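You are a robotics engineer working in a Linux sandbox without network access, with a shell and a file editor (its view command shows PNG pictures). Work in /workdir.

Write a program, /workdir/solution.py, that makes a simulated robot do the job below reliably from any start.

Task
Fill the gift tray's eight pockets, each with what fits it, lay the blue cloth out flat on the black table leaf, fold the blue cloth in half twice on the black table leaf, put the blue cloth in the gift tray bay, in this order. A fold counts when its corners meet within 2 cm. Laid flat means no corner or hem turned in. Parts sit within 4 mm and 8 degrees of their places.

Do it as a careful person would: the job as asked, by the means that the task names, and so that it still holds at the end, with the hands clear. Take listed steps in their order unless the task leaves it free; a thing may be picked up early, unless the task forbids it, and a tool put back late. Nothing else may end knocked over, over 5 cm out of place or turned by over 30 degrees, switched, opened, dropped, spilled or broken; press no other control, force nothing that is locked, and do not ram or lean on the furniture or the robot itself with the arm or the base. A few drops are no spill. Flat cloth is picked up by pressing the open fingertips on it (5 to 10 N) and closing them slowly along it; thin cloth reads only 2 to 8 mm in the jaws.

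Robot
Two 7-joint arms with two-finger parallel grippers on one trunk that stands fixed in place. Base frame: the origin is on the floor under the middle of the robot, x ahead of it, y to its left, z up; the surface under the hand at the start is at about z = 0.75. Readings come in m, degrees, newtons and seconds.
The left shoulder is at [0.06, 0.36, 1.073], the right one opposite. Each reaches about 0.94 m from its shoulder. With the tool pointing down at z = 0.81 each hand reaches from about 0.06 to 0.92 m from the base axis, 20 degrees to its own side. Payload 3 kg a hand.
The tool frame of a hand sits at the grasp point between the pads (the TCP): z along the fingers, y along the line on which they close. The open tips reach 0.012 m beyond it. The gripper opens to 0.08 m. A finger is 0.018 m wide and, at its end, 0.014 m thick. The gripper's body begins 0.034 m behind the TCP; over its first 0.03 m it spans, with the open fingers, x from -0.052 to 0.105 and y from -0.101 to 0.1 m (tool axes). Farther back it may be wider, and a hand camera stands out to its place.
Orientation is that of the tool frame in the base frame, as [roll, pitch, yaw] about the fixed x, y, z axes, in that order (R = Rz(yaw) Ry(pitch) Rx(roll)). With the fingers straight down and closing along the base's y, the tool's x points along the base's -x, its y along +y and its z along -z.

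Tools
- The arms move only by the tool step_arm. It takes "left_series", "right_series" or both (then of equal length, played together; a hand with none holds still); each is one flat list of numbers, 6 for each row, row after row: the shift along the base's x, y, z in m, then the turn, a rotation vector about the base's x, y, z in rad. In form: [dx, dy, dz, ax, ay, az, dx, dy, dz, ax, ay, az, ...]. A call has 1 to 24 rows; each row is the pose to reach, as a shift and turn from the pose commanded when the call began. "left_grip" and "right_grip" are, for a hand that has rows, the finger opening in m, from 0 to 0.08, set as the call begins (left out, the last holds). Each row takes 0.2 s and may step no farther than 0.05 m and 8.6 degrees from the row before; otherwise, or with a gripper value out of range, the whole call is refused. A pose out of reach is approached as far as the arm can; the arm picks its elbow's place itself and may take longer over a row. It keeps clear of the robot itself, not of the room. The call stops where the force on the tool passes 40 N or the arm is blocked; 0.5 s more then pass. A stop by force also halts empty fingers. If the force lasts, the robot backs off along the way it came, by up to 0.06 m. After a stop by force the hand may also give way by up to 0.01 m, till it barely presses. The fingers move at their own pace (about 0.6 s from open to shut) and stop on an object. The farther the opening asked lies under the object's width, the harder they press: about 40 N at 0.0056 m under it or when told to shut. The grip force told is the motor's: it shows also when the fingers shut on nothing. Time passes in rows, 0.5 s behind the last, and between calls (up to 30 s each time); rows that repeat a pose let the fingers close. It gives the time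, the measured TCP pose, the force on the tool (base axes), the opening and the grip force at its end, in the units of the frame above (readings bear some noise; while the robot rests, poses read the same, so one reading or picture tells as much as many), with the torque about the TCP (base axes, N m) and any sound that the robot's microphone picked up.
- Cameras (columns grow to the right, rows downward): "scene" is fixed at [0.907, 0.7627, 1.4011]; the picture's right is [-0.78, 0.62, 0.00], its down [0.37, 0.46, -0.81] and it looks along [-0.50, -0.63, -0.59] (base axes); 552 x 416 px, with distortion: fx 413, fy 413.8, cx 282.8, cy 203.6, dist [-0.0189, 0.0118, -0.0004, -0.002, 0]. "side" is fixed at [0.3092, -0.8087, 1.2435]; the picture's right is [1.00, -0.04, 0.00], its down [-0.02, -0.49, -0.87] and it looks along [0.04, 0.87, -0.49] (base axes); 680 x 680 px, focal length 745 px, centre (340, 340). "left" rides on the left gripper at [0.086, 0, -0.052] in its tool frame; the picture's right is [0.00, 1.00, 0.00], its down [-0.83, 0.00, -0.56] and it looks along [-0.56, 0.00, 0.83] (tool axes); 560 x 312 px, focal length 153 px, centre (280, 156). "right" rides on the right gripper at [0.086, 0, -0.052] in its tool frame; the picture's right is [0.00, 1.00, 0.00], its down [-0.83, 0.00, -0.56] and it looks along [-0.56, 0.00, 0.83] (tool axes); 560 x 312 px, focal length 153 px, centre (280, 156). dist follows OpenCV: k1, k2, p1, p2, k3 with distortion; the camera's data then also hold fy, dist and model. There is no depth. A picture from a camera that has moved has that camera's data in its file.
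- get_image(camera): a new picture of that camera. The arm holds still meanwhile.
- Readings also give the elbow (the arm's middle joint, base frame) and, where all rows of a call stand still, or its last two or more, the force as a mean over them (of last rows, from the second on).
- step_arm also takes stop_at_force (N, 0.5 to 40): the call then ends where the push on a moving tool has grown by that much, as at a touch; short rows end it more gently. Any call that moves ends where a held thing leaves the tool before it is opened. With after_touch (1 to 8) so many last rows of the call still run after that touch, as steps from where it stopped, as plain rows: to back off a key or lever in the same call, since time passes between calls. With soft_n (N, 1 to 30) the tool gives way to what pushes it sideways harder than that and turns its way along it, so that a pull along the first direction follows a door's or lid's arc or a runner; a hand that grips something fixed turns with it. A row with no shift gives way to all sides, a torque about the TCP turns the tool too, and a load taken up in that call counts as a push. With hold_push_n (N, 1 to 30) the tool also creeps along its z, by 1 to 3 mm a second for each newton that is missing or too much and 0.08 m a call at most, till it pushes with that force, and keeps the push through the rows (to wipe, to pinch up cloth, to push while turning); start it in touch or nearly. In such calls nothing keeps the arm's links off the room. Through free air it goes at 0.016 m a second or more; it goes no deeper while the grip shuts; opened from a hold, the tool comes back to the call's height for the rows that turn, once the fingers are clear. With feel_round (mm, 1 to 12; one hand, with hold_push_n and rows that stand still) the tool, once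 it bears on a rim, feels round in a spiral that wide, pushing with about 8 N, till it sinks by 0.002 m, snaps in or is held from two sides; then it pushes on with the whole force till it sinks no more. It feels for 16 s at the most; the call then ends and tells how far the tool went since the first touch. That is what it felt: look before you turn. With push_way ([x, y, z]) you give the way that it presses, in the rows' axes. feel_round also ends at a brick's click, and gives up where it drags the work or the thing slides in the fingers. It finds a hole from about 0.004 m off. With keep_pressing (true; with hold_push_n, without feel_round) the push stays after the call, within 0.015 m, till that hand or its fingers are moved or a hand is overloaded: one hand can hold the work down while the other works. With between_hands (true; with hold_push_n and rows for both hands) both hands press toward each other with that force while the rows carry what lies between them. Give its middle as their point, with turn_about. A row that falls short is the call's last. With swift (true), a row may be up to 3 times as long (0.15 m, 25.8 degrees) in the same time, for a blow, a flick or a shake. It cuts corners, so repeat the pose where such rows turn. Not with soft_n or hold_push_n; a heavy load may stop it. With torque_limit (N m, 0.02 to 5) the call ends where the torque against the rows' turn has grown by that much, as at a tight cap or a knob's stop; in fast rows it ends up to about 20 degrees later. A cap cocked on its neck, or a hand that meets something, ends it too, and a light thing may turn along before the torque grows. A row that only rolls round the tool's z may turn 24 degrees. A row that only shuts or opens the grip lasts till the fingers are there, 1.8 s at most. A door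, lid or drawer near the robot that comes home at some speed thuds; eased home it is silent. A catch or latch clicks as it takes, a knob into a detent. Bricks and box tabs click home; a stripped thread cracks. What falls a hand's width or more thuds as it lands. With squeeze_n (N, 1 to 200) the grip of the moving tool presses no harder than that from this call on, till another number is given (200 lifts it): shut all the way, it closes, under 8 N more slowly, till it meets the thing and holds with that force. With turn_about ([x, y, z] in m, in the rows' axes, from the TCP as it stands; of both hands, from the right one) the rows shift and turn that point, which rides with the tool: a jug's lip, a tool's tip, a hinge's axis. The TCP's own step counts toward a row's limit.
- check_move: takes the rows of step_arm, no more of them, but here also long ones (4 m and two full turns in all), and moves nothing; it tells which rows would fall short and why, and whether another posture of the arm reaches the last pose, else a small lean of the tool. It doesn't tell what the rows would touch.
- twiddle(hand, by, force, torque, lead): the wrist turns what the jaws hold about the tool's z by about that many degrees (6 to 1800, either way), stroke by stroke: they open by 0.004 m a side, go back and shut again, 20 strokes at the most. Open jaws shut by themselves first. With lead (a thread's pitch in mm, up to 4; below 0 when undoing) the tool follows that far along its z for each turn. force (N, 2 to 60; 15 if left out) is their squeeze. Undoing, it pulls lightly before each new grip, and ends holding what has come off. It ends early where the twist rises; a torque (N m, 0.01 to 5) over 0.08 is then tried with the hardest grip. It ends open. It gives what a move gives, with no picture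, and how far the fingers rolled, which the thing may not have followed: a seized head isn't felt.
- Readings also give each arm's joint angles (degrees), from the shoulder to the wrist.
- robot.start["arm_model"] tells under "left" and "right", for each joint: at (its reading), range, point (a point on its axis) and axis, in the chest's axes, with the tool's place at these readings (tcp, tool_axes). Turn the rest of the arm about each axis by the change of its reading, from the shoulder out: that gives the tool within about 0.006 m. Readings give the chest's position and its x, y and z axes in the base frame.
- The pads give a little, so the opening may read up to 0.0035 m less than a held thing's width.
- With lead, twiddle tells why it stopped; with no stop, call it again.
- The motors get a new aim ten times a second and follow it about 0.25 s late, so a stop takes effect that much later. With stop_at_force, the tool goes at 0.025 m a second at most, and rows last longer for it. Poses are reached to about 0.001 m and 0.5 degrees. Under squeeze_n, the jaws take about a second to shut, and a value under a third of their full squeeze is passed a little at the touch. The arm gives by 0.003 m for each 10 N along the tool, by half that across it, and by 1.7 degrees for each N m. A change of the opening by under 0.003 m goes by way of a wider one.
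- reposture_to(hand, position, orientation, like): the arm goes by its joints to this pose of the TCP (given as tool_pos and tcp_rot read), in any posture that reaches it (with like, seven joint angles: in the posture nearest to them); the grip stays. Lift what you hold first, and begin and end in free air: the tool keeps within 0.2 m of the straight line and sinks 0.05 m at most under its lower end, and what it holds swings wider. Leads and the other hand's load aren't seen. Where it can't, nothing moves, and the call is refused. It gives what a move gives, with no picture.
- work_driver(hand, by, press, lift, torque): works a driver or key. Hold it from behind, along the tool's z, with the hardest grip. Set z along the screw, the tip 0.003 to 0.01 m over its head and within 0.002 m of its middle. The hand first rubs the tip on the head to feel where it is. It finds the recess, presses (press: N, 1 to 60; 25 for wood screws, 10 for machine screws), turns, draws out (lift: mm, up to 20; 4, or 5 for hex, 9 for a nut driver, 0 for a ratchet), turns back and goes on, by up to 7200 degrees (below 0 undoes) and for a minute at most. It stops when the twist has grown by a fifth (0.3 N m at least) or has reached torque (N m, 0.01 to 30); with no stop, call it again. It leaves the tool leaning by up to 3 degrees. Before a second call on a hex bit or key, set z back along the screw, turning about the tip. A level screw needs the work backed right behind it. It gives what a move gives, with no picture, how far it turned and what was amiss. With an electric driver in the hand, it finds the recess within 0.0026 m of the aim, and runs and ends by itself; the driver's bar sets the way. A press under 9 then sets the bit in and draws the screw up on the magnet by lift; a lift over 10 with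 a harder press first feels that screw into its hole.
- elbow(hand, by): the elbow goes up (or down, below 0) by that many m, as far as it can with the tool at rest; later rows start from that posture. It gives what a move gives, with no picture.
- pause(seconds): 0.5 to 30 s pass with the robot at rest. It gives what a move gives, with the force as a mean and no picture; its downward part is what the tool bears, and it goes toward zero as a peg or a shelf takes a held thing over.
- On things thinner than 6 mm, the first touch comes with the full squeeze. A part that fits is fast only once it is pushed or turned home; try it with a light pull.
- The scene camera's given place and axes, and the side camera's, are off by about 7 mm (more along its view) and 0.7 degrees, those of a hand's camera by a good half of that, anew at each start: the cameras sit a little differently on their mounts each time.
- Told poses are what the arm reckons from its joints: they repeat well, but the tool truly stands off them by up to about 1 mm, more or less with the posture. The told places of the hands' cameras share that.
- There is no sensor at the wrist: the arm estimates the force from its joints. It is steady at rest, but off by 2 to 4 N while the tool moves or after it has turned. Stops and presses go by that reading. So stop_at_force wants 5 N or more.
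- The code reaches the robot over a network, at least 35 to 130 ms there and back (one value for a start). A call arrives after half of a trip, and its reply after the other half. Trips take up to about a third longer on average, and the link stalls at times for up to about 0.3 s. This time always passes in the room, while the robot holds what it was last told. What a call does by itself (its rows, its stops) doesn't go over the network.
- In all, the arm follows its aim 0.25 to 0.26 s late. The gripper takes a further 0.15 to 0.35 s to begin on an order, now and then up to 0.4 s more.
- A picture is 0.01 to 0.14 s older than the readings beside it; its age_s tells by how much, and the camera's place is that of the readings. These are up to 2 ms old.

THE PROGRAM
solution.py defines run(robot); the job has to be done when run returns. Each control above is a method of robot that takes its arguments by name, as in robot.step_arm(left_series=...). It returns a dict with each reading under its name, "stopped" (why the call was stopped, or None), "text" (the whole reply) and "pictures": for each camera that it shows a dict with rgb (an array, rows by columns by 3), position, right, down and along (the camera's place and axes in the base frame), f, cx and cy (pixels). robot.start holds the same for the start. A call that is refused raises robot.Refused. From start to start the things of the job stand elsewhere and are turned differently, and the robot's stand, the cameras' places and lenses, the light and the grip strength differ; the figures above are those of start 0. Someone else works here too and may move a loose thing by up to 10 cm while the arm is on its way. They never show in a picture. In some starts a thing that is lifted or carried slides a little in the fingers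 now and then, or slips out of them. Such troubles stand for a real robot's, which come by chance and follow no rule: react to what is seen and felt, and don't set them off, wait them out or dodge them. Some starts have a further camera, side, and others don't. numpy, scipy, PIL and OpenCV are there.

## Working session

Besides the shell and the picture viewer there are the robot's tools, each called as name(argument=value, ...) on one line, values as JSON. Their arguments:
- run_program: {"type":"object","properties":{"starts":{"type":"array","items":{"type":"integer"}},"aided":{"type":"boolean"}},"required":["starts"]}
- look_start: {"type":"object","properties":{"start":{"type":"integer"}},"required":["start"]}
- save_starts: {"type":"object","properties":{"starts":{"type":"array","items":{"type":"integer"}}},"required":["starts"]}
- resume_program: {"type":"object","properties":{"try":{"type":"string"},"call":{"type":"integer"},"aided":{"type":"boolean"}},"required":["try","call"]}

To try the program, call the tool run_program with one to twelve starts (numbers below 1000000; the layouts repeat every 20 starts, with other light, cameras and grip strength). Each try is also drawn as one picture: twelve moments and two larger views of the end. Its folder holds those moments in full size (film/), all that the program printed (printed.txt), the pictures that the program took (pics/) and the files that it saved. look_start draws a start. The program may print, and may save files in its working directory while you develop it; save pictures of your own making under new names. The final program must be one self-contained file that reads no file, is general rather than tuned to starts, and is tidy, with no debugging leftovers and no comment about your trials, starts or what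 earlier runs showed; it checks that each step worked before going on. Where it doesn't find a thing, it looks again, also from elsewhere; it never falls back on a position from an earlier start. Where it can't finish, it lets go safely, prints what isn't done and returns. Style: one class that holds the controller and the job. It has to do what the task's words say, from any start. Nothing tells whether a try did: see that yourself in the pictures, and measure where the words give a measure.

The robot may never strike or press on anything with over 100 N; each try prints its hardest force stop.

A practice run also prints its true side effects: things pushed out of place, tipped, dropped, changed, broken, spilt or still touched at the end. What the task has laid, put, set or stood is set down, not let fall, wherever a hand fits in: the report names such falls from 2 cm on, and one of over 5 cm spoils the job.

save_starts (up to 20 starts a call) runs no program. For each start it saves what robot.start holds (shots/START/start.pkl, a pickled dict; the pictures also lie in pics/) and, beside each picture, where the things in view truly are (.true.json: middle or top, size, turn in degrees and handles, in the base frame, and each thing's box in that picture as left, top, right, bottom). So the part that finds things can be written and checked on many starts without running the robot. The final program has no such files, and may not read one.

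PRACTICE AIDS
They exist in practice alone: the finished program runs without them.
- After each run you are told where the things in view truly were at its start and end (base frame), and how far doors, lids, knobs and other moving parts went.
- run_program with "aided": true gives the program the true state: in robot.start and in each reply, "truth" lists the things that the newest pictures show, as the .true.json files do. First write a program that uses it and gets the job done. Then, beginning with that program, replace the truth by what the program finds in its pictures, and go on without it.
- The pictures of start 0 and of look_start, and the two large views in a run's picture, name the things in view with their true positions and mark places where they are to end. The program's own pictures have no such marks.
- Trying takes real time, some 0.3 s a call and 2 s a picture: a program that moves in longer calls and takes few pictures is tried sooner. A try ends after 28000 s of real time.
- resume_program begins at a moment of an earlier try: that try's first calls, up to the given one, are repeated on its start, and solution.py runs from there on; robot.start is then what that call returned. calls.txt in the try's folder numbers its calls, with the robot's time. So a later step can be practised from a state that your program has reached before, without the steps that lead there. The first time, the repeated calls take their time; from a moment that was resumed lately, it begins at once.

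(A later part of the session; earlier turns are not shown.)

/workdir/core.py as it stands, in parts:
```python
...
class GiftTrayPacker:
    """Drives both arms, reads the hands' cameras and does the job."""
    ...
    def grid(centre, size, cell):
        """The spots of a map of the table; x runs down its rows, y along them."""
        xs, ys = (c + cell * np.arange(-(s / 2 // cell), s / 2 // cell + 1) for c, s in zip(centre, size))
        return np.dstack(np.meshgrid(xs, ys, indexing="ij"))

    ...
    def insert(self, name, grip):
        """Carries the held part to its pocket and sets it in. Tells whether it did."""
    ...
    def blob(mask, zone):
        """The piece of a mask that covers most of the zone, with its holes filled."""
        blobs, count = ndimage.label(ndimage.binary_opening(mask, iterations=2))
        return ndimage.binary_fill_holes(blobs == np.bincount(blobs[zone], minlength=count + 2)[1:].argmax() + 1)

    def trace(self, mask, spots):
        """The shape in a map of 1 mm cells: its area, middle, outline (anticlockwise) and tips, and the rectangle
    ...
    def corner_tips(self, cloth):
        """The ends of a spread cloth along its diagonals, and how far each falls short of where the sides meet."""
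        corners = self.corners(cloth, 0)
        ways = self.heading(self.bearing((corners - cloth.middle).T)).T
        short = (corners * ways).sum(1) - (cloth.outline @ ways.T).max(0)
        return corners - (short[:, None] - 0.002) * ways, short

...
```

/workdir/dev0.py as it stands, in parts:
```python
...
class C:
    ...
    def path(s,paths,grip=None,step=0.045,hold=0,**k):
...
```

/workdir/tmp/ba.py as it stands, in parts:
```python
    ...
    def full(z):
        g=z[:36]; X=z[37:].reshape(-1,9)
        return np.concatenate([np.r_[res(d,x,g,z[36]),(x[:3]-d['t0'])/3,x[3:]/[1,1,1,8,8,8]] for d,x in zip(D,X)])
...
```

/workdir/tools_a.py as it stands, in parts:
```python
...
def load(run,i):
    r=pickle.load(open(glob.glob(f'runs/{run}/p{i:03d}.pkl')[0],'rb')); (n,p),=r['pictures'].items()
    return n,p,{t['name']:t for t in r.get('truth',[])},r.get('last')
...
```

```bash
cd /workdir && sed -n 1000,1135p solution.py && sed -n 1141,1293p solution.py && sed -n 1355,1369p solution.py; ls runs/122_start221/pics | grep png | tail -110 | tr '\n' ' ' | cut -c1-1500
```

```text
    # ------------------------------------------------------------------ seeing the cloth

    def cloth_mask(self, view, spots, z=TABLE + 0.002):
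        """The spots that the cloth covers on the leaf, as the view shows it."""
        blue = self.chart(view, view.rgb[..., 2] - view.rgb[..., 0], spots, z)
        sure = self.chart(view, self.likeness(view, CLOTH_COLOUR), spots, z) > 0.5
        tray = self.to_base(self.tray, self.box(*np.outer(TRAY / 2 + 0.002, (-1, 1)), (0, TRAY_RIM)))
        free = self.chart(view, self.shade(view, [tray]), spots, z) < 0.5
        sure &= free & (self.outside(spots, self.leaf, LEAF) < 0)
        if not sure.any():
            return sure
        return self.blob(free & (blue > 0.45 * np.median(blue[sure])), sure)

    @staticmethod
    def blob(mask, zone):
        """The piece of a mask that covers most of the zone, with its holes filled."""
        blobs, count = ndimage.label(ndimage.binary_opening(mask, iterations=2))
        return ndimage.binary_fill_holes(blobs == np.bincount(blobs[zone], minlength=count + 2)[1:].argmax() + 1)

    def trace(self, mask, spots):
        """The shape in a map of 1 mm cells: its area, middle, outline (anticlockwise) and tips, and the rectangle
        round it: centre, size (the shorter side first) and yaw (of the shorter side)."""
        contour = max(cv2.findContours(mask.astype(np.uint8), cv2.RETR_EXTERNAL, cv2.CHAIN_APPROX_NONE)[0], key=len)
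        ring = ndimage.gaussian_filter1d(spots[contour[:, 0, 1], contour[:, 0, 0]], 1, axis=0, mode="wrap")
        outline = self.along(ring, 0.001)[0]
        centre, size, yaw = cv2.minAreaRect((outline * 1000).astype(np.float32))
        return Record(mask=mask, spots=spots, area=mask.sum() * 1e-6, middle=spots[mask].mean(0), outline=outline,
                      tips=self.tips(outline), centre=np.array(centre) / 1000, size=np.sort(size) / 1000,
                      yaw=yaw + 90 * (size[0] > size[1]))

    def tips(self, outline):
        """The points of an outline that may be corners, each with how blunt and crooked it is."""
        ahead, behind = np.roll(outline, -14, 0) - outline, np.roll(outline, 14, 0) - outline
        angles = (self.bearing(behind.T) - self.bearing(ahead.T)) % 360
        tips = []
        for index in np.flatnonzero((angles < 135) & (angles == ndimage.minimum_filter1d(angles, 29, mode="wrap"))):
            arms = [outline.take(index + way * np.arange(5, 27), 0, mode="wrap") for way in (1, -1)]
            lines = [np.polyfit(np.arange(len(arm)), arm, 1) for arm in arms]
            ways = [slope / np.linalg.norm(slope) for slope, _ in lines]
            angle = (self.bearing(ways[1]) - self.bearing(ways[0])) % 360
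            if 25 < angle < 135:
                place = lines[0][1] + ways[0] * np.linalg.solve(np.c_[ways[0], -ways[1]], lines[1][1] - lines[0][1])[0]
                blunt = np.linalg.norm(outline - place, axis=1).min()
                crooked = sum(np.std(arm @ [-way[1], way[0]]) for arm, way in zip(arms, ways))
                inward = self.bearing(ways[0] + ways[1])
                radius = blunt / (1 / np.sin(np.radians(angle / 2)) - 1)
                faults = (angle - 92) / 10, (78 - angle) / 20, (radius - 0.007) / 0.003, (crooked - 0.0005) / 0.0004
                tips.append(Record(index=index, place=place + max(0, blunt - 0.002) * self.heading(inward), angle=angle,
                                   inward=inward, doubt=np.maximum(faults, 0).sum()))
        for outward in (-120, -60, 60, 120):
            index = (outline @ self.heading(outward)).argmax()
            if all(np.linalg.norm(tip.place - outline[index]) > 0.03 for tip in tips):
                tips.append(Record(index=index, place=outline[index], angle=135, inward=outward + 180, doubt=6))
        return tips

    def corners(self, cloth, ahead):
        """Where the sides of a nearly rectangular cloth meet: ahead right, ahead left, behind left, behind right."""
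        lines = []
        for side in self.wrap(cloth.yaw, ahead, 90) + np.arange(-90, 270, 90):
            out, along = self.heading(side), self.heading(side + 90)
            across, depth = (cloth.outline - cloth.centre) @ along, (cloth.outline - cloth.centre) @ out
            own = (depth > depth.max() - 0.025) & (np.abs(across) < across.max() - 0.018)
            slope, level = np.polyfit(across[own], depth[own], 1)
            lines.append(np.r_[out - slope * along, level])
        meetings = np.stack([lines, np.roll(lines, -1, 0)], 1)
        return cloth.centre + np.linalg.solve(meetings[..., :2], meetings[..., 2:])[..., 0]

    def find_tip(self, cloth, place, inward):
        """The tip of the cloth that is most like one expected at that place."""
        return min(cloth.tips, key=lambda tip: (np.linalg.norm(tip.place - place) / 0.015 + min(tip.doubt, 4) / 2
                                                + abs(self.wrap(tip.inward - inward)) / 30))

    @staticmethod
    def fills(cloth, least, most, share):
        """Whether the cloth's shape is a rectangle of a size between these two."""
        return bool((cloth.size > least).all() and (cloth.size < most).all() and cloth.area > share * cloth.size.prod())

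    @staticmethod
    def is_spread(cloth):
        return cloth.area > 0.78 * CLOTH ** 2 and cloth.size[1] < CLOTH + 0.025

    def corner_tips(self, cloth):
        """The ends of a spread cloth along its diagonals, and how far each falls short of where the sides meet."""
        corners = self.corners(cloth, 0)
        ways = self.heading(self.bearing((corners - cloth.middle).T)).T
        short = (corners * ways).sum(1) - (cloth.outline @ ways.T).max(0)
        return corners - (short[:, None] - 0.002) * ways, short

    def is_flat(self, cloth):
        return (cloth.area > 0.94 * CLOTH ** 2 and self.fills(cloth, CLOTH - 0.009, CLOTH + 0.016, 0.92)
                and self.corner_tips(cloth)[1].max() < BLUNT)

    def is_strip(self, cloth):
        return self.fills(cloth, (CLOTH / 2 - 0.01, CLOTH - 0.01), (CLOTH / 2 + 0.01, CLOTH + 0.014), 0.9)

    def is_square(self, cloth, slack=0.0):
        return self.fills(cloth, CLOTH / 2 - 0.012, CLOTH / 2 + 0.011 + slack, 0.92 - 20 * slack)

    def is_neat(self, cloth):
        """Looks across the folded cloth from its closed side. A ply that falls short of the others
        bulges out of the crease, which makes the cloth long, or high at the hems."""
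        corners = self.corners(cloth, 15)
        out = self.bearing(corners[0] - corners[3]) - 90
        self.make_room("left")
        self.travel({"left": self.hand_pose("left", np.r_[(0.2, 0.6, 0.2, 0) @ corners, TRAVEL], out, -16)}, grip=0.08, rest=1)
        view, spots = self.look("left"), self.grid(cloth.middle, (0.4, 0.4), 0.001)
        eye = self.camera(view)[1]
        depths = (spots[self.cloth_mask(view, spots)] - eye[:2]) @ self.heading(out)
        hem = (corners[0] - eye[:2]) @ self.heading(out) - 0.003
        height = (eye[2] - TABLE) * (1 - hem / depths.max(initial=hem))
        print("The folded cloth measures {:.0f} x {:.0f} x {:.0f} mm".format(*1000 * np.r_[cloth.size, height]))
        return cloth.size[1] < CLOTH / 2 + 0.0085 and height < 0.021

    def see_cloth(self):
        """Looks down on the cloth, searching the leaf for it if need be, and returns its shape."""
        self.make_room("right")
        places = [self.cloth_at] + [self.leaf + [0, y] for y in (0, 0.3, -0.3)]
        for _ in range(7):
            if not places:
                break
            place = places.pop(0)
            self.travel({"right": self.lookout("right", place, 0.32)}, grip=0.08, rest=1)
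            self.straighten("right")
            spots = self.grid((self.leaf[0], place[1]), (0.5, 0.8), 0.001)
            mask = self.cloth_mask(self.look("right"), spots)
            if mask.sum() > 4000:
                cloth = self.trace(mask, spots)
                self.cloth_at = cloth.middle
                if np.linalg.norm(cloth.middle - place) < 0.06:
                    return cloth
                places.insert(0, cloth.middle)
        raise RuntimeError("the blue cloth was not found")

    # ------------------------------------------------------------------ holding the cloth

    def level(self, hands, z, **options):
    def bear_down(self, hands, push):
        """Lowers the fingertips onto the cloth till they press with that force."""
        self.level(hands, TOUCH + 0.006, step=0.005, stop_at_force=10)
        for _ in range(3):
            self.stay(hands, rest=3, hold_push_n=push)
            if all(abs(self.reading[hand + "_force"][2] - push) < 3 for hand in hands):
                break

    def press(self, poses, opening, push):
        """Sets the fingertips on the cloth at these poses and presses them down."""
        if not self.travel({hand: self.at_height(pose, TOUCH + 0.05) for hand, pose in poses.items()}, grip=opening):
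            return False
        self.bear_down(poses, push)
        return all(np.linalg.norm((self.pose[hand] - pose)[:3]) < 0.02 for hand, pose in poses.items())

    def pinch(self, poses, opening):
        """Pinches the cloth up at these poses. If a hand stays empty, all let go again."""
        if self.press(poses, opening, 7):
            self.stay(poses, rest=1, hold_push_n=7, grip=0, squeeze_n=7.5)
            if min(map(self.gap, poses)) > ONE_PLY:
                self.stay(poses, rest=1, hold_push_n=4, grip=0, squeeze_n=30)
                if self.has_cloth(poses):
                    return True
            self.smooth_out(poses, opening)
        self.level(poses, TRAVEL, step=0.02)
        return False

    def has_cloth(self, hands):
        return all(ONE_PLY < self.gap(hand) < 0.014 for hand in hands)

    def let_go(self, hands):
        """Eases the fingers apart, and opens them wider once their tips are off the cloth."""
        self.stay(hands, grip=0.016)
        self.move({hand: [self.pose[hand] + HOVER / 4] for hand in hands}, grip=0.045, rest=2)
        self.level(hands, TRAVEL, step=0.02)
        return True

    def press_crease(self, hold):
        """Lets go of a crease, tips it over ahead with the finger behind it, and presses it flat."""
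        self.stay(hold.hands, grip=0.02)
        start, ahead = hold.station, self.heading(hold.station[3] - 90)
        self.carry(hold, *(np.r_[start[:2] + far * ahead, TOUCH + z, start[3]] for far, z in ((0.02, 0.013), (0.03, 0.006))), step=0.008)
        self.stay(hold.hands, rest=3, hold_push_n=7)
        self.level(hold.hands, TRAVEL, step=0.02)
        return True

    def smooth_out(self, hands, opening=0.042, draw=0.0):
        """Lets go by opening the fingers while they press, which undoes the pleat, and draws the cloth ahead."""
        self.stay(hands, rest=2, hold_push_n=5)
        self.stay(hands, rest=1, hold_push_n=5, grip=opening)
        if draw:
            self.move({hand: [self.pose[hand] + [draw, 0, 0, 0, 0]] for hand in hands}, step=0.006, hold_push_n=5)
        self.level(hands, TRAVEL, step=0.02)
        return True

    def abreast(self, hold, station):
        """The poses of the holding hands, back to back about a station (x, y, z, bearing from right to left)."""
        bearing = station[3]
        return {hand: np.r_[station[:2] + SIDE[hand] * hold.span / 2 * self.heading(bearing), station[2],
                            (bearing - 180, hold.lean) if hand == "left" else (bearing, 0)] for hand in hold.hands}

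    def carry(self, hold, *stations, step=0.02, **options):
        """Takes the hands through these stations. Tells whether they got there with the cloth."""
        way = []
        for station in stations:
            turns = int(abs(station[3] - hold.station[3]) / 7) + 2
            way += [self.abreast(hold, at) for at in np.linspace(hold.station, station, turns)[1:]]
            hold.station = np.array(station, float)
        if self.move({hand: [poses[hand] for poses in way] for hand in hold.hands}, step=step, **options):
            return self.has_cloth(hold.hands)
        hold.station[:3] = np.mean([self.pose[hand][:3] for hand in hold.hands], 0)
        return False

    def lift(self, hold):
        x, y, z, bearing = hold.station
        return self.carry(hold, (x, y, max(z, TOUCH + hold.hang - 0.02), bearing), step=0.015)

    def slope(self, hold, end, bearing):
        """The stations of a landing that begins gently, so that the hanging cloth comes to trail behind the hands."""
        steps = ((0.22, hold.hang + 0.035), (0.21, hold.hang + 0.012), (0.13, hold.hang - 0.01), (0.09, hold.hang - 0.03),
                 (0.03, SKIM), (0, hold.low))
        return [np.r_[end - back * self.heading(bearing - 90), TOUCH + z, bearing] for back, z in steps]

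    def swing_down(self, hold, *slopes):
        """Lifts the cloth and lands it along the first of these slopes that the arms can follow at ease."""
        stations = min(slopes, key=lambda slope: round(max(self.strain(hand, pose) for station in slope
                                                           for hand, pose in self.abreast(hold, station).items()), 1))
        self.lift(hold)
        self.carry(hold, self.at_height(hold.station, stations[0][2] + 0.03), stations[0] + [0, 0, 0.03, 0], rest=4)
        return self.has_cloth(hold.hands) and self.carry(hold, *stations)

    def draw_on(self, hold, end):
        """Lowers the hanging cloth in front of the leaf and draws it on over the edge, which irons it.
        Close to the robot there is room for the hem alone."""
        edge, shoulder, skim = self.leaf[0] - LEAF[0] / 2, self.shoulder("left"), TOUCH + SKIM
        x = edge - np.clip((edge - STAND) / 4, 0.02, 0.035)
        y = min(end[1], shoulder[1] - 0.11 - np.sqrt(max(0, 0.27 ** 2 - (x - shoulder[0]) ** 2)))
        way = (x, y, skim, 90), (edge, y, skim, 90), (edge + 0.045, (y + end[1]) / 2, skim, 90)
        if x < STAND + 0.05:
            way = (x, y, TOUCH + 0.205, 90), (x + 0.06, y, TOUCH + 0.15, 90), (*(end - [0.05, 0]), skim, 90)
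        return (self.lift(hold) and self.carry(hold, (x, y, TOUCH + hold.hang + 0.03, 90), rest=2)
                and self.carry(hold, *way, (*end, skim, 90)))

    def put_back(self):
        """Sets the cloth down on the leaf if a hand still holds it."""
        hands = [hand for hand in HANDS if self.has_cloth([hand])]
        if not hands:
            return
        self.cloth_at = self.spot
        self.level(HANDS, TABLE + 0.37, step=0.03)
        back = self.spot[0] - np.mean([self.pose[hand][0] for hand in hands])
        self.move({hand: [self.pose[hand] + [back, 0, 0, 0, 0]] for hand in HANDS}, step=0.03)
        hand = hands[-1]
        self.stay(set(HANDS) - {hand}, grip=0.04)
        self.make_room(hand)
        way = [np.r_[self.spot + [0, 0.07 + y * SIDE[hand]], z, -45 * SIDE[hand], 0]
               for y, z in ((-0.17, TABLE + 0.37), (-0.17, TABLE + 0.33), (0.15, TOUCH + SKIM), (0.18, TOUCH + 0.006))]
        if self.go(hand, *way, step=0.025) or self.pose[hand][0] > self.leaf[0] - 0.1:
            self.go(hand, self.at_height(self.pose[hand], TOUCH + 0.006), stop_at_force=10)
            self.smooth_out([hand])

    # ------------------------------------------------------------------ laying the cloth flat

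    def choose_hem(self, cloth, ironed):
        """The two tips that most likely end one hem, for the left and the right hand. A side that is ironed lies best."""
        choices = []
        for right, left in permutations(cloth.tips, 2):
            length = (left.index - right.index) % len(cloth.outline) * 0.001
            chord = left.place - right.place
            span = chord + CORNER_INSET * (self.heading(left.inward) - self.heading(right.inward))
            cost = min(right.doubt, 4) + min(left.doubt, 4) + self.chance.uniform(0, 0.8)
            cost += np.interp(length, (0.26, 0.3, 0.5), (0, 2.5, 6))
            cost += np.interp(np.linalg.norm(chord), (0.27, 0.31), (0, 6))
            cost += np.interp(np.linalg.norm(span), (0.08, 0.11, 0.125, 0.17), (12, 8, 1.5, 0))
            cost -= sum(8 * ((left.place + right.place) / 2 - cloth.middle) @ self.heading(side) for side in ironed[:1])
            choices.append((cost, left, right))
        return min(choices, key=lambda choice: choice[0])[1:]

    def slide(self, cloth, *way):
        """Presses on the cloth and takes it along a way of (place of its middle, turn). Returns its shape afterward."""
        depth = 0.001 * ndimage.distance_transform_edt(cloth.mask) - np.linalg.norm(cloth.spots - cloth.middle, axis=2) / 2
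        pivot = cloth.spots.reshape(-1, 2)[depth.argmax()]
        hand = "left" if pivot[1] > 0.12 and self.strain("left", np.r_[pivot, TRAVEL, -45, 0]) < 0.3 else "right"
        turn = way[-1][1]
        yaw = self.wrap(-turn, self.bearing(self.spot - self.shoulder(hand)[:2]) - 45 * SIDE[hand] - turn / 2, 180)
        self.make_room(hand)
        if self.press({hand: np.r_[pivot, TOUCH, yaw, 0]}, np.clip(max(cloth.size[0] - 0.09, 2 * depth.max() - 0.06), 0.03, 0.08), 6):
            self.go(hand, *(np.r_[self.to_base(np.r_[place, self.pose[hand][2], to, 0], np.r_[pivot - cloth.middle, 0]), yaw + to, 0]
                            for place, to in way), step=0.01, hold_push_n=7)
        self.level([hand], TRAVEL, step=0.02)
        self.cloth_at = self.pose[hand][:2]
        return self.see_cloth()

    def take_hem(self, cloth, tips, opening):
        """Pinches both tips, deeper and wider each time that a hand stays empty. Returns the hold, or None."""
        for deeper, wider in ((0, 0), (0.008, 0.008), (0, 0.024)):
            tips = self.arrange(cloth, tips)
            if not tips:
                break
            left, right = (tip.place + (CORNER_INSET + deeper) * self.heading(tip.inward) for tip in tips)
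            station = np.r_[(left + right) / 2, TOUCH, min(self.bearing(left - right), 110)]
            hold = Record(hands=HANDS, span=max(np.linalg.norm(left - right), 0.135), lean=0, hang=CLOTH, station=station)
            if self.pinch(self.line_up(hold, opening), opening + wider):
                return hold
            cloth = self.see_cloth()
            tips = [self.find_tip(cloth, tip.place, tip.inward) for tip in tips]
        return None

156_right.png 180_right.png 183_left.png 185_left.png 188_left.png 192_left.png 205_right.png 207_right.png 210_right.png 212_right.png 214_right.png 219_right.png 222_right.png 234_right.png 237_left.png 239_left.png 242_left.png 246_left.png 257_right.png 259_right.png 261_right.png 265_right.png 270_right.png 278_right.png 283_left.png 285_left.png 287_left.png 291_left.png 303_right.png 305_right.png 308_right.png 312_right.png 316_right.png 327_right.png 330_left.png 332_left.png 334_left.png 338_left.png 350_right.png 352_right.png 354_right.png 359_right.png 362_right.png 368_right.png 371_left.png 373_left.png 376_left.png 380_left.png 392_right.png 394_right.png 396_right.png 400_right.png 403_right.png 412_right.png 414_right.png 416_right.png 418_right.png 427_right.png 451_right.png 461_right.png 486_right.png 496_right.png 507_right.png 516_right.png 525_right.png 534_right.png 543_right.png 552_right.png 560_right.png 570_right.png 579_right.png 589_right.png 597_right.png 606_right.png 616_right.png 625_right.png 634_right.png 650_right.png 681_right.png 683_right.png 685_right.png 709_right.png 718_right.png 739_right.png 747_right.png 757_right.png 766_right.png 774_right.png 782_right.png 792_right.png 800_right.png 808_right.png 817_right.png 826_right.png 846_right.png 857_right.png 866_right.png 874_right.png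 885_right.png 894_right.png 905_right.png 913_right.png 922_right.png 932_right.png 940_right.png 949_right.png 958_right.png 967_right.png 976_righ
```

```bash
cd /workdir && cat > tmp/sheet_u.py <<'E'
import sys,glob,json,numpy as np,cv2,os
run,cx,cy=sys.argv[1],float(sys.argv[2]),float(sys.argv[3]); first=int(sys.argv[4])
fs=sorted(glob.glob(f'runs/{run}/pics/*_scene.png'),key=lambda f:int(os.path.basename(f).split('_')[0]))
fs=[f for f in fs if int(os.path.basename(f).split('_')[0])>=first]
N=150;ims=[]
u=(np.arange(N)-N/2)*0.42/N
X,Y=np.meshgrid(-u,-u,indexing='ij')
P=np.stack([X+cx,Y+cy,np.full_like(X,0.755)],-1)
for f in fs:
    j=json.load(open(f[:-4]+'.json'))
    j=j.get('camera',j) if isinstance(j.get('camera',None),dict) else j
    d=P-np.array(j['position']);z=d@np.array(j['along'])
    a=(d@np.array(j['right']))/z*j['f']+j['cx'];b=(d@np.array(j['down']))/z*j['f']+j['cy']
    im=cv2.remap(cv2.imread(f),a.astype('f4'),b.astype('f4'),cv2.INTER_CUBIC)
    im=np.clip(im*1.3,0,255).astype('u1')
    cv2.putText(im,os.path.basename(f).split('_')[0],(2,12),0,0.4,(0,255,255),1);ims.append(im)
W=10
while len(ims)%W: ims.append(np.zeros_like(ims[0]))
cv2.imwrite(f'tmp/u_{run}.png',np.vstack([np.hstack(ims[i:i+W]) for i in range(0,len(ims),W)]))
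print(len(fs))
E
ls runs/122_start221/pics/*_scene.json | head -1 | xargs cat | cut -c1-400; python3 tmp/sheet_u.py 122_start221 0.58 0.0 50; python3 tmp/sheet_u.py 122_start230 0.43 0.06 50
```

```text
{"position": [1.0143, 0.3966, 1.6418], "right": [-0.6658, 0.7461, 0.0], "down": [0.5963, 0.5321, -0.6011], "along": [-0.4484, -0.4002, -0.7992], "f": 481.7, "cx": 282.8, "cy": 203.6, "fy": 482.7, "dist": [-0.0189, 0.0118, -0.0004, -0.002, 0], "model": "radial", "age_s": 0.115}Traceback (most recent call last):
  File "/workdir/tmp/sheet_u.py", line 19, in <module>
    cv2.imwrite(f'tmp/u_{run}.png',np.vstack([np.hstack(ims[i:i+W]) for i in range(0,len(ims),W)]))
                                   ~~~~~~~~~^^^^^^^^^^^^^^^^^^^^^^^^^^^^^^^^^^^^^^^^^^^^^^^^^^^^^^
    return _nx.concatenate(arrs, 0, dtype=dtype, casting=casting)
           ~~~~~~~~~~~~~~~^^^^^^^^^^^^^^^^^^^^^^^^^^^^^^^^^^^^^^^
ValueError: need at least one array to concatenate
Traceback (most recent call last):
  File "/workdir/tmp/sheet_u.py", line 19, in <module>
    cv2.imwrite(f'tmp/u_{run}.png',np.vstack([np.hstack(ims[i:i+W]) for i in range(0,len(ims),W)]))
                                   ~~~~~~~~~^^^^^^^^^^^^^^^^^^^^^^^^^^^^^^^^^^^^^^^^^^^^^^^^^^^^^^
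ValueError: need at least one array to concatenate
```

```bash
cd /workdir && sed -i 's/\*_scene.png/*_right.png/' tmp/sheet_u.py && python3 tmp/sheet_u.py 122_start221 0.58 -0.03 418; python3 tmp/sheet_u.py 122_start230 0.43 0.03 380; python3 tmp/sheet_u.py 122_start226 0.40 0.0 360; sed -n 1294,1307p solution.py; sed -n 1421,1428p solution.py;  sed -n 497,526p runs/122_start221/calls.txt | cut -c1-150
```

```text
73
77
67
    def arrange(self, cloth, tips):
        """Turns and slides the cloth till the two tips lie abreast on the far side of the work spot. Returns them, or None."""
        goal = self.spot + [CLOTH / 2 - 0.025, 0]
        for _ in range(4):
            left, right = (tip.place for tip in tips)
            turn, middle = self.wrap(90 - self.bearing(left - right)), (left + right) / 2
            if abs(turn) < 25 and np.linalg.norm(middle - goal) < 0.08 and max(left[0], right[0]) < goal[0] + 0.035:
                return tips
            turned = self.axes(np.r_[0, 0, 0, turn, 0])[:2, :2]
            way = [(self.spot + CLEAR, 0), (self.spot + CLEAR, turn)] if abs(turn) > 25 else []
            before, cloth = cloth, self.slide(cloth, *way, (goal - turned @ (middle - cloth.middle), turn))
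            tips = [self.find_tip(cloth, cloth.middle + turned @ (tip.place - before.middle), tip.inward + turn) for tip in tips]
        return None

    def line_up(self, hold, opening):
        """Returns the poses for a pinch at the hold's station. Hands that come close line up apart and close in above it."""
        above = self.at_height(hold.station, TRAVEL)
        if hold.span < 0.18:
            self.travel(self.abreast(Record(**{**vars(hold), "span": 0.24}), above), grip=opening)
            self.move({hand: [pose] for hand, pose in self.abreast(hold, above).items()}, step=0.015)
        return self.abreast(hold, hold.station)

497 942.1 s step_arm
498 946.5 s step_arm
499 946.6 s get_image
500 949.2 s step_arm
501 951.6 s step_arm
502 953.0 s step_arm
503 958.4 s step_arm
504 960.6 s step_arm
505 962.2 s step_arm
506 964.3 s step_arm
507 964.4 s get_image
508 970.1 s step_arm
509 972.5 s step_arm
510 973.9 s step_arm
511 975.3 s step_arm
512 976.9 s step_arm
513 978.5 s step_arm
514 983.5 s step_arm
515 987.1 s step_arm
516 987.2 s get_image
517 993.1 s step_arm
518 995.5 s step_arm
519 996.9 s step_arm
520 998.3 s step_arm
521 999.1 s step_arm
522 1000.9 s step_arm
523 1005.9 s step_arm
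524 1009.5 s step_arm
525 1009.6 s get_image
526 1015.5 s step_arm
```

View /workdir/tmp/u_122_start221.png

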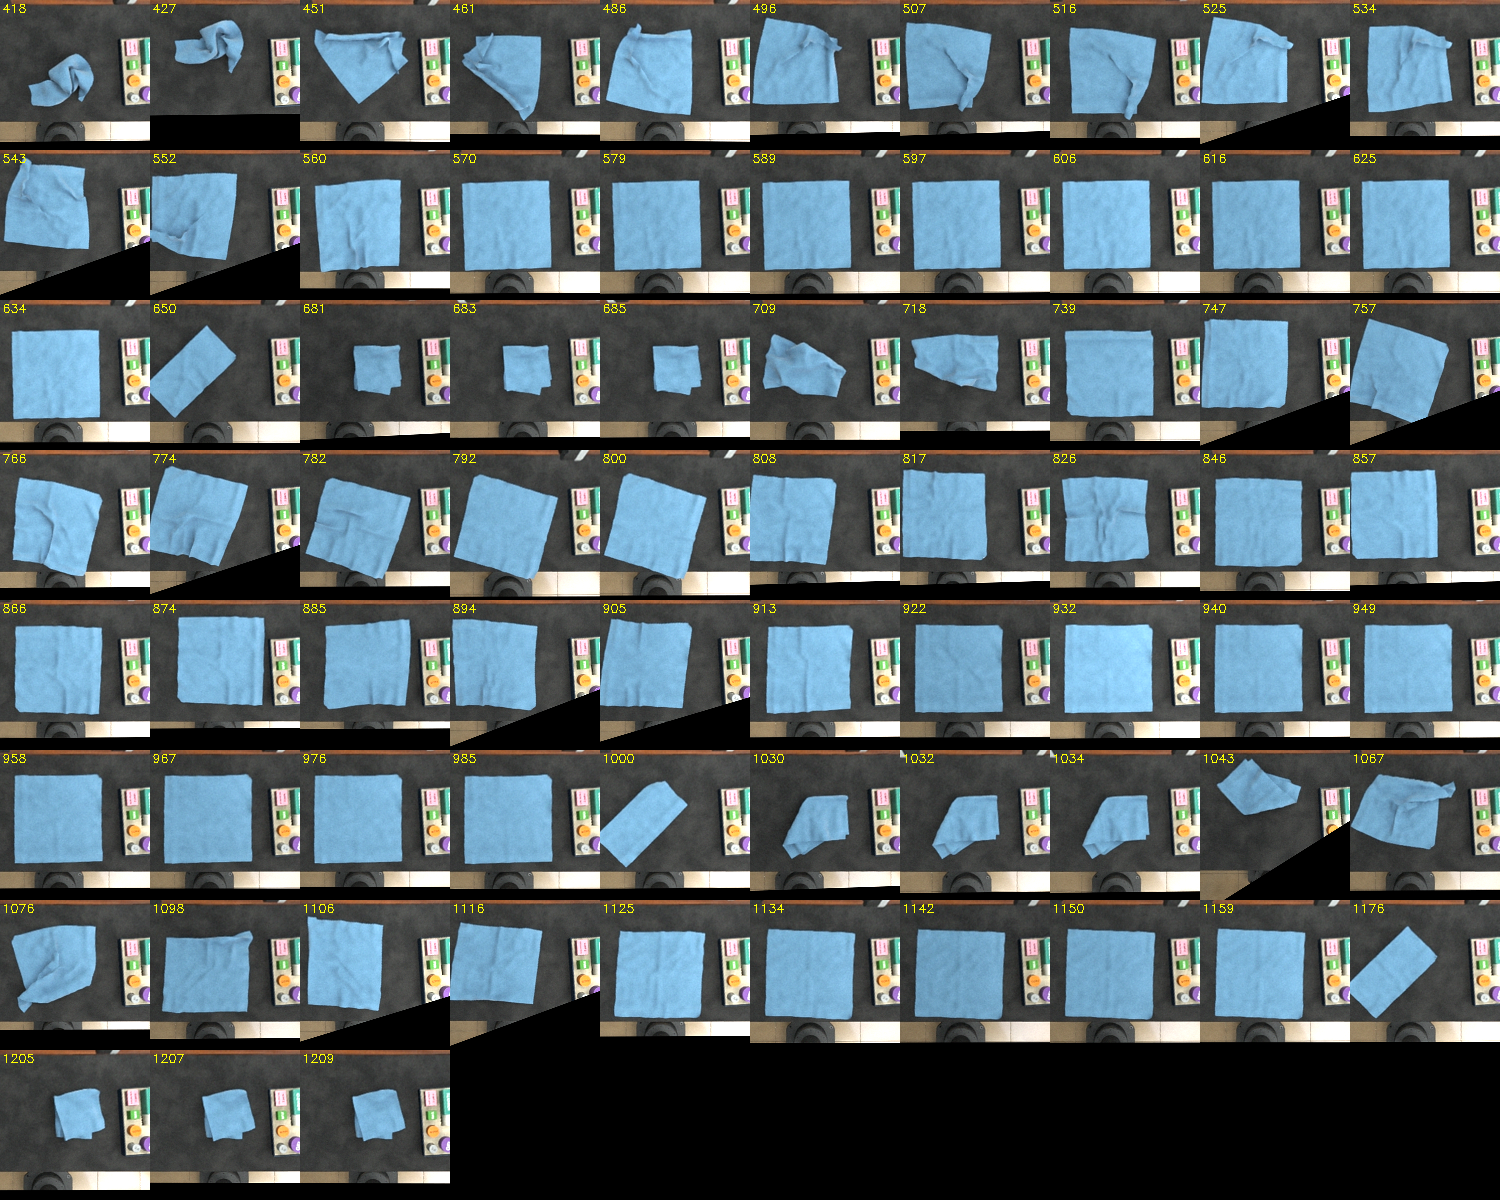

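View /workdir/tmp/u_122_start230.png

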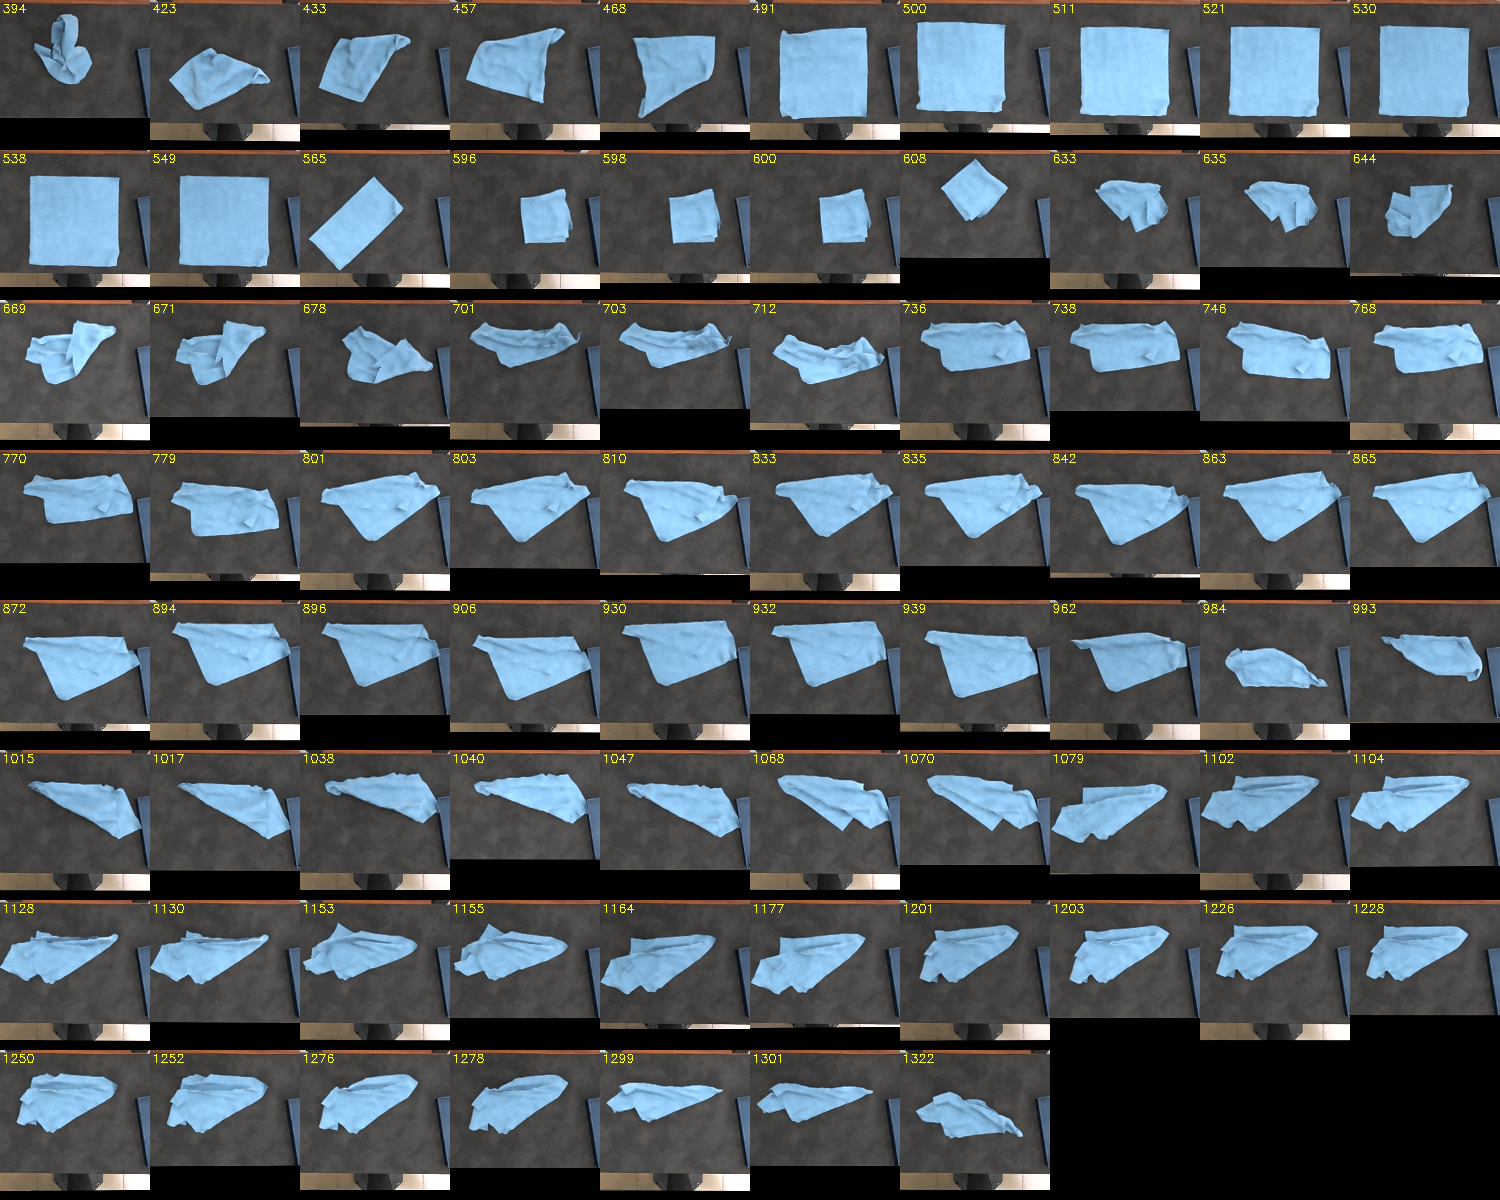

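View /workdir/tmp/u_122_start226.png

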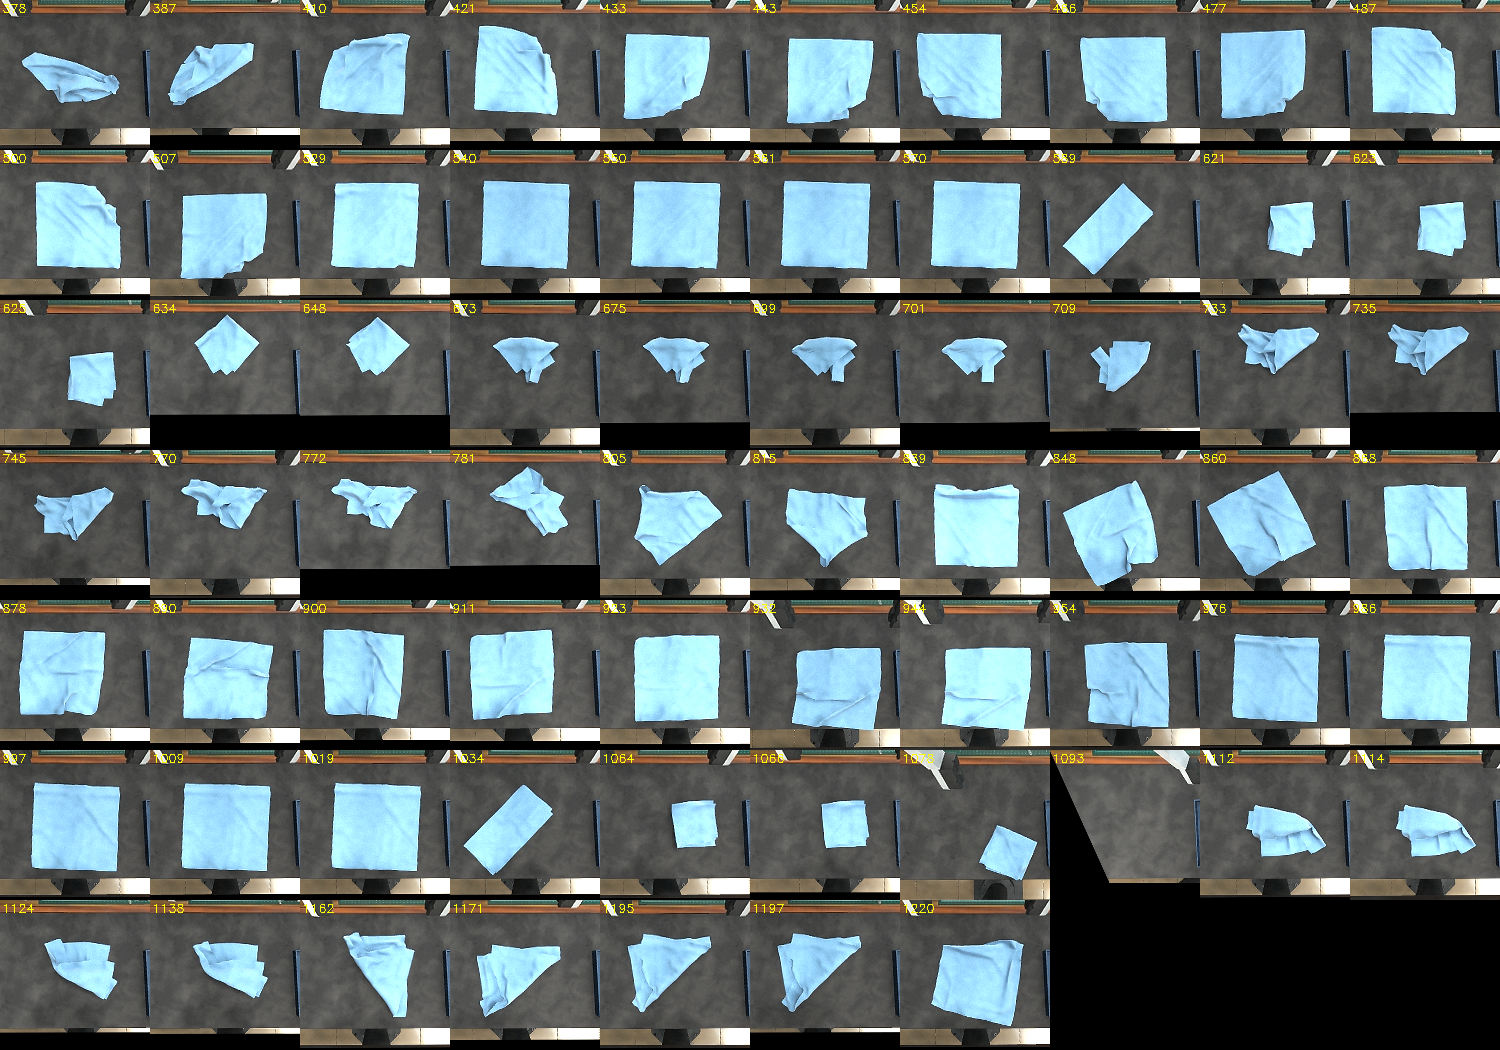

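```bash
cd /workdir && cat > tmp/off.py <<'E'
import sys,glob,json,numpy as np,cv2,os,importlib
sys.path.insert(0,'.')
import core
from core import *
G=GiftTrayPacker.__new__(GiftTrayPacker); G.chance=np.random.default_rng(0)
num=lambda f:int(os.path.basename(f).split('_')[0])
def warp(f,spots,z=0.752):
    j=json.load(open(f[:-4]+'.json'))
    d=np.concatenate([spots,np.full(spots.shape[:2]+(1,),z)],-1)-np.array(j['position']);zz=d@np.array(j['along'])
    a=(d@np.array(j['right']))/zz*j['f']+j['cx'];b=(d@np.array(j['down']))/zz*j['f']+j['cy']
    return cv2.remap(cv2.imread(f),a.astype('f4'),b.astype('f4'),cv2.INTER_CUBIC)
def shape(f,c,size=(0.45,0.5)):
    spots=G.grid(c,size,0.001); im=warp(f,spots).astype(float)
    blue=im[...,0]-im[...,2]; sure=(blue>40)&(im[...,0]>150)&(im[...,1]>120)
    m=G.blob(blue>0.45*np.median(blue[sure]),sure)
    return G.trace(m,spots)
E
cat > tmp/acc.py <<'E'
exec(open('tmp/off.py').read())
leaf={220:(.418,.1),221:(.618,0),222:(.518,0),223:(.518,0),224:(.468,.05),225:(.468,.05),226:(.418,.05),227:(.418,-.05),228:(.518,-.05),229:(.468,-.05),230:(.468,.05),231:(.618,-.1)}
tiles=[]
for s,c in leaf.items():
    P=f'runs/122_start{s}/pics/'
    R=sorted(glob.glob(P+'*_right.png'),key=num);L=sorted(glob.glob(P+'*_left.png'),key=num)
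    n=open(f'runs/122_start{s}/printed.txt').read().count('measures')
    for l in L[len(L)-n:]:
        r=[f for f in R if num(f)<num(l)][-1]
        j=json.load(open(r[:-4]+'.json'));p,a=np.array(j['position']),np.array(j['along']);c=(p+a*(0.75-p[2])/a[2])[:2]
        cl=shape(r,c)
        print(s,num(r),(cl.size*1000).round(1),round(cl.area/cl.size.prod(),3),round(cl.area*1e4,1),(G.corner_tips(cl)[1]*1000).round(1))
        sp=G.grid(cl.middle,(0.18,0.18),0.00072)[:248,:248]
        t=np.vstack([np.ascontiguousarray(warp(f,sp,0.757)) for f in (r,l)])
        t=np.clip((t.astype(float)-60)*1.35,0,255).astype('u1')
        cv2.putText(t,f'{s}:{num(r)}',(2,14),0,0.5,(0,255,255),1);tiles.append(t)
while len(tiles)%6: tiles.append(tiles[0]*0)
cv2.imwrite('tmp/acc.png',np.vstack([np.hstack(tiles[i:i+6]) for i in range(0,len(tiles),6)]))
E
python3 tmp/acc.py; sed -n 1429,1490p solution.py
```

```text
220 933 [128.3 128.4] 0.975 160.5 [1.2 2.  1.7 0.8]
222 596 [126.9 130.8] 0.939 155.8 [6.4 4.5 7.7 3.7]
222 1080 [125.  126.1] 0.971 153.0 [2.7 0.1 3.5 3.6]
223 446 [126.1 127.3] 0.984 157.9 [2.7 0.9 2.2 1.4]
224 667 [127. 129.] 0.973 159.3 [2.3 0.9 2.9 2.9]
225 494 [128.2 129.4] 0.97 160.8 [2.7 1.1 1.7 4.2]
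226 1066 [127.7 130.8] 0.947 158.1 [4.7 3.9 3.4 8.5]
227 892 [126.5 127.3] 0.965 155.4 [1.2 0.7 5.4 3.5]
228 549 [125.  128.3] 0.952 152.7 [-0.2  0.3  5.   3.1]
229 500 [130.2 131.1] 0.973 166.1 [2.8 1.  3.9 0.9]
231 554 [127.8 128.6] 0.978 160.7 [2.4 1.1 2.9 2.9]
    def nip(self, hands):
        """Shuts the fingers gently, and firmly if they got the cloth. Tells whether they hold it."""
        self.stay(hands, grip=0, squeeze_n=7.5)
        return min(map(self.gap, hands)) > ONE_PLY and self.stay(hands, grip=0, squeeze_n=30) and self.has_cloth(hands)

    def take_middle(self, poses):
        """Pinches the strip's closed edge and lifts it till the middle line buckles. The hand at the hems presses on
        both flanks and shoves them up into a ridge, strokes down it so that the plies nest, and grips it."""
        if not self.pinch({"left": poses["left"]}, 0.035):
            return False
        self.go("right", self.at_height(poses["right"], TOUCH + 0.016), grip=0.07)
        self.go("left", *(self.at_height(self.pose["left"], TOUCH + z) for z in (0.025, 0.025, 0.016)), step=0.005)
        self.bear_down(["right"], 7)
        self.stay(["right"], rest=1, hold_push_n=7, grip=0.035, squeeze_n=200)
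        self.level(["right"], TOUCH + 0.016, step=0.005)
        self.stay(["right"], grip=0.01, squeeze_n=7.5)
        self.level(["right"], TOUCH + 0.003, step=0.003)
        if self.nip(["right"]):
            return True
        self.level(["left"], TOUCH + 0.002, step=0.005)
        return not self.smooth_out(HANDS)

    def stretch(self, cloth):
        """Strokes the flat cloth out along its shorter diagonal till it lies smooth and square. Returns its shape."""
        for _ in range(4):
            if not self.is_spread(cloth):
                break
            tips, short = self.corner_tips(cloth)
            right, left = min(tips[[0, 2]], tips[[3, 1]], key=lambda ends: np.linalg.norm(ends[1] - ends[0]))
            length = np.linalg.norm(left - right)
            if length > DIAGONAL - 0.0015 or short.max() > BLUNT + 0.003:
                break
            inset = 0.045 * (left - right) / length
            cloth = self.stroke(right + inset, left - inset, ((left + right) / 2, 0, DIAGONAL + 0.002 - length))
        return cloth

    def fold_once(self, cloth):
        """Lifts the flat cloth by its middle line and lays it down doubled, aslant for the next fold."""
        corners = self.corner_tips(cloth)[0]
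        bearing = self.bearing((-1, 1, 1, -1) @ corners)
        middle = corners.mean(0) + 0.002 * self.heading(bearing + 90)
        hold = Record(hands=HANDS, span=CLOTH - 0.045, lean=0, hang=0.11, low=0.012, station=np.r_[middle, TOUCH, bearing])
        slopes = [self.slope(hold, self.spot + [0.03, y], 135) for y in (0.08, 0.06, 0.04, 0.02)]
        return self.pinch(self.abreast(hold, hold.station), 0.033) and self.swing_down(hold, *slopes) and self.press_crease(hold)

    def fold_again(self, strip):
        """Lifts both plies of the strip by its middle and lays it down doubled, with the new crease ahead."""
        corners = self.corners(strip, -45)
        bearing = self.bearing(corners[0] - corners[3]) + 90
        middle = corners[::3].mean(0) + 0.061 * self.heading(bearing)
        hold = Record(hands=HANDS, span=0.102, lean=-16, hang=0.11, low=0.008, station=np.r_[middle, TOUCH, bearing])
        done = self.take_middle(self.line_up(hold, 0.04)) and self.land(hold) and self.let_go(HANDS)
        if not any(self.has_cloth([hand]) for hand in HANDS):
            self.level(HANDS, TRAVEL)
            hold.span = 0.24
            self.carry(hold, self.at_height(hold.station, TRAVEL))
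        return done

    def land(self, hold):
        end = np.array([max(self.spot[0] + 0.06, STAND + 0.27), self.spot[1]])
        return self.swing_down(hold, self.slope(hold, end - [0, 0.05], 90), self.slope(hold, end, 120))
```

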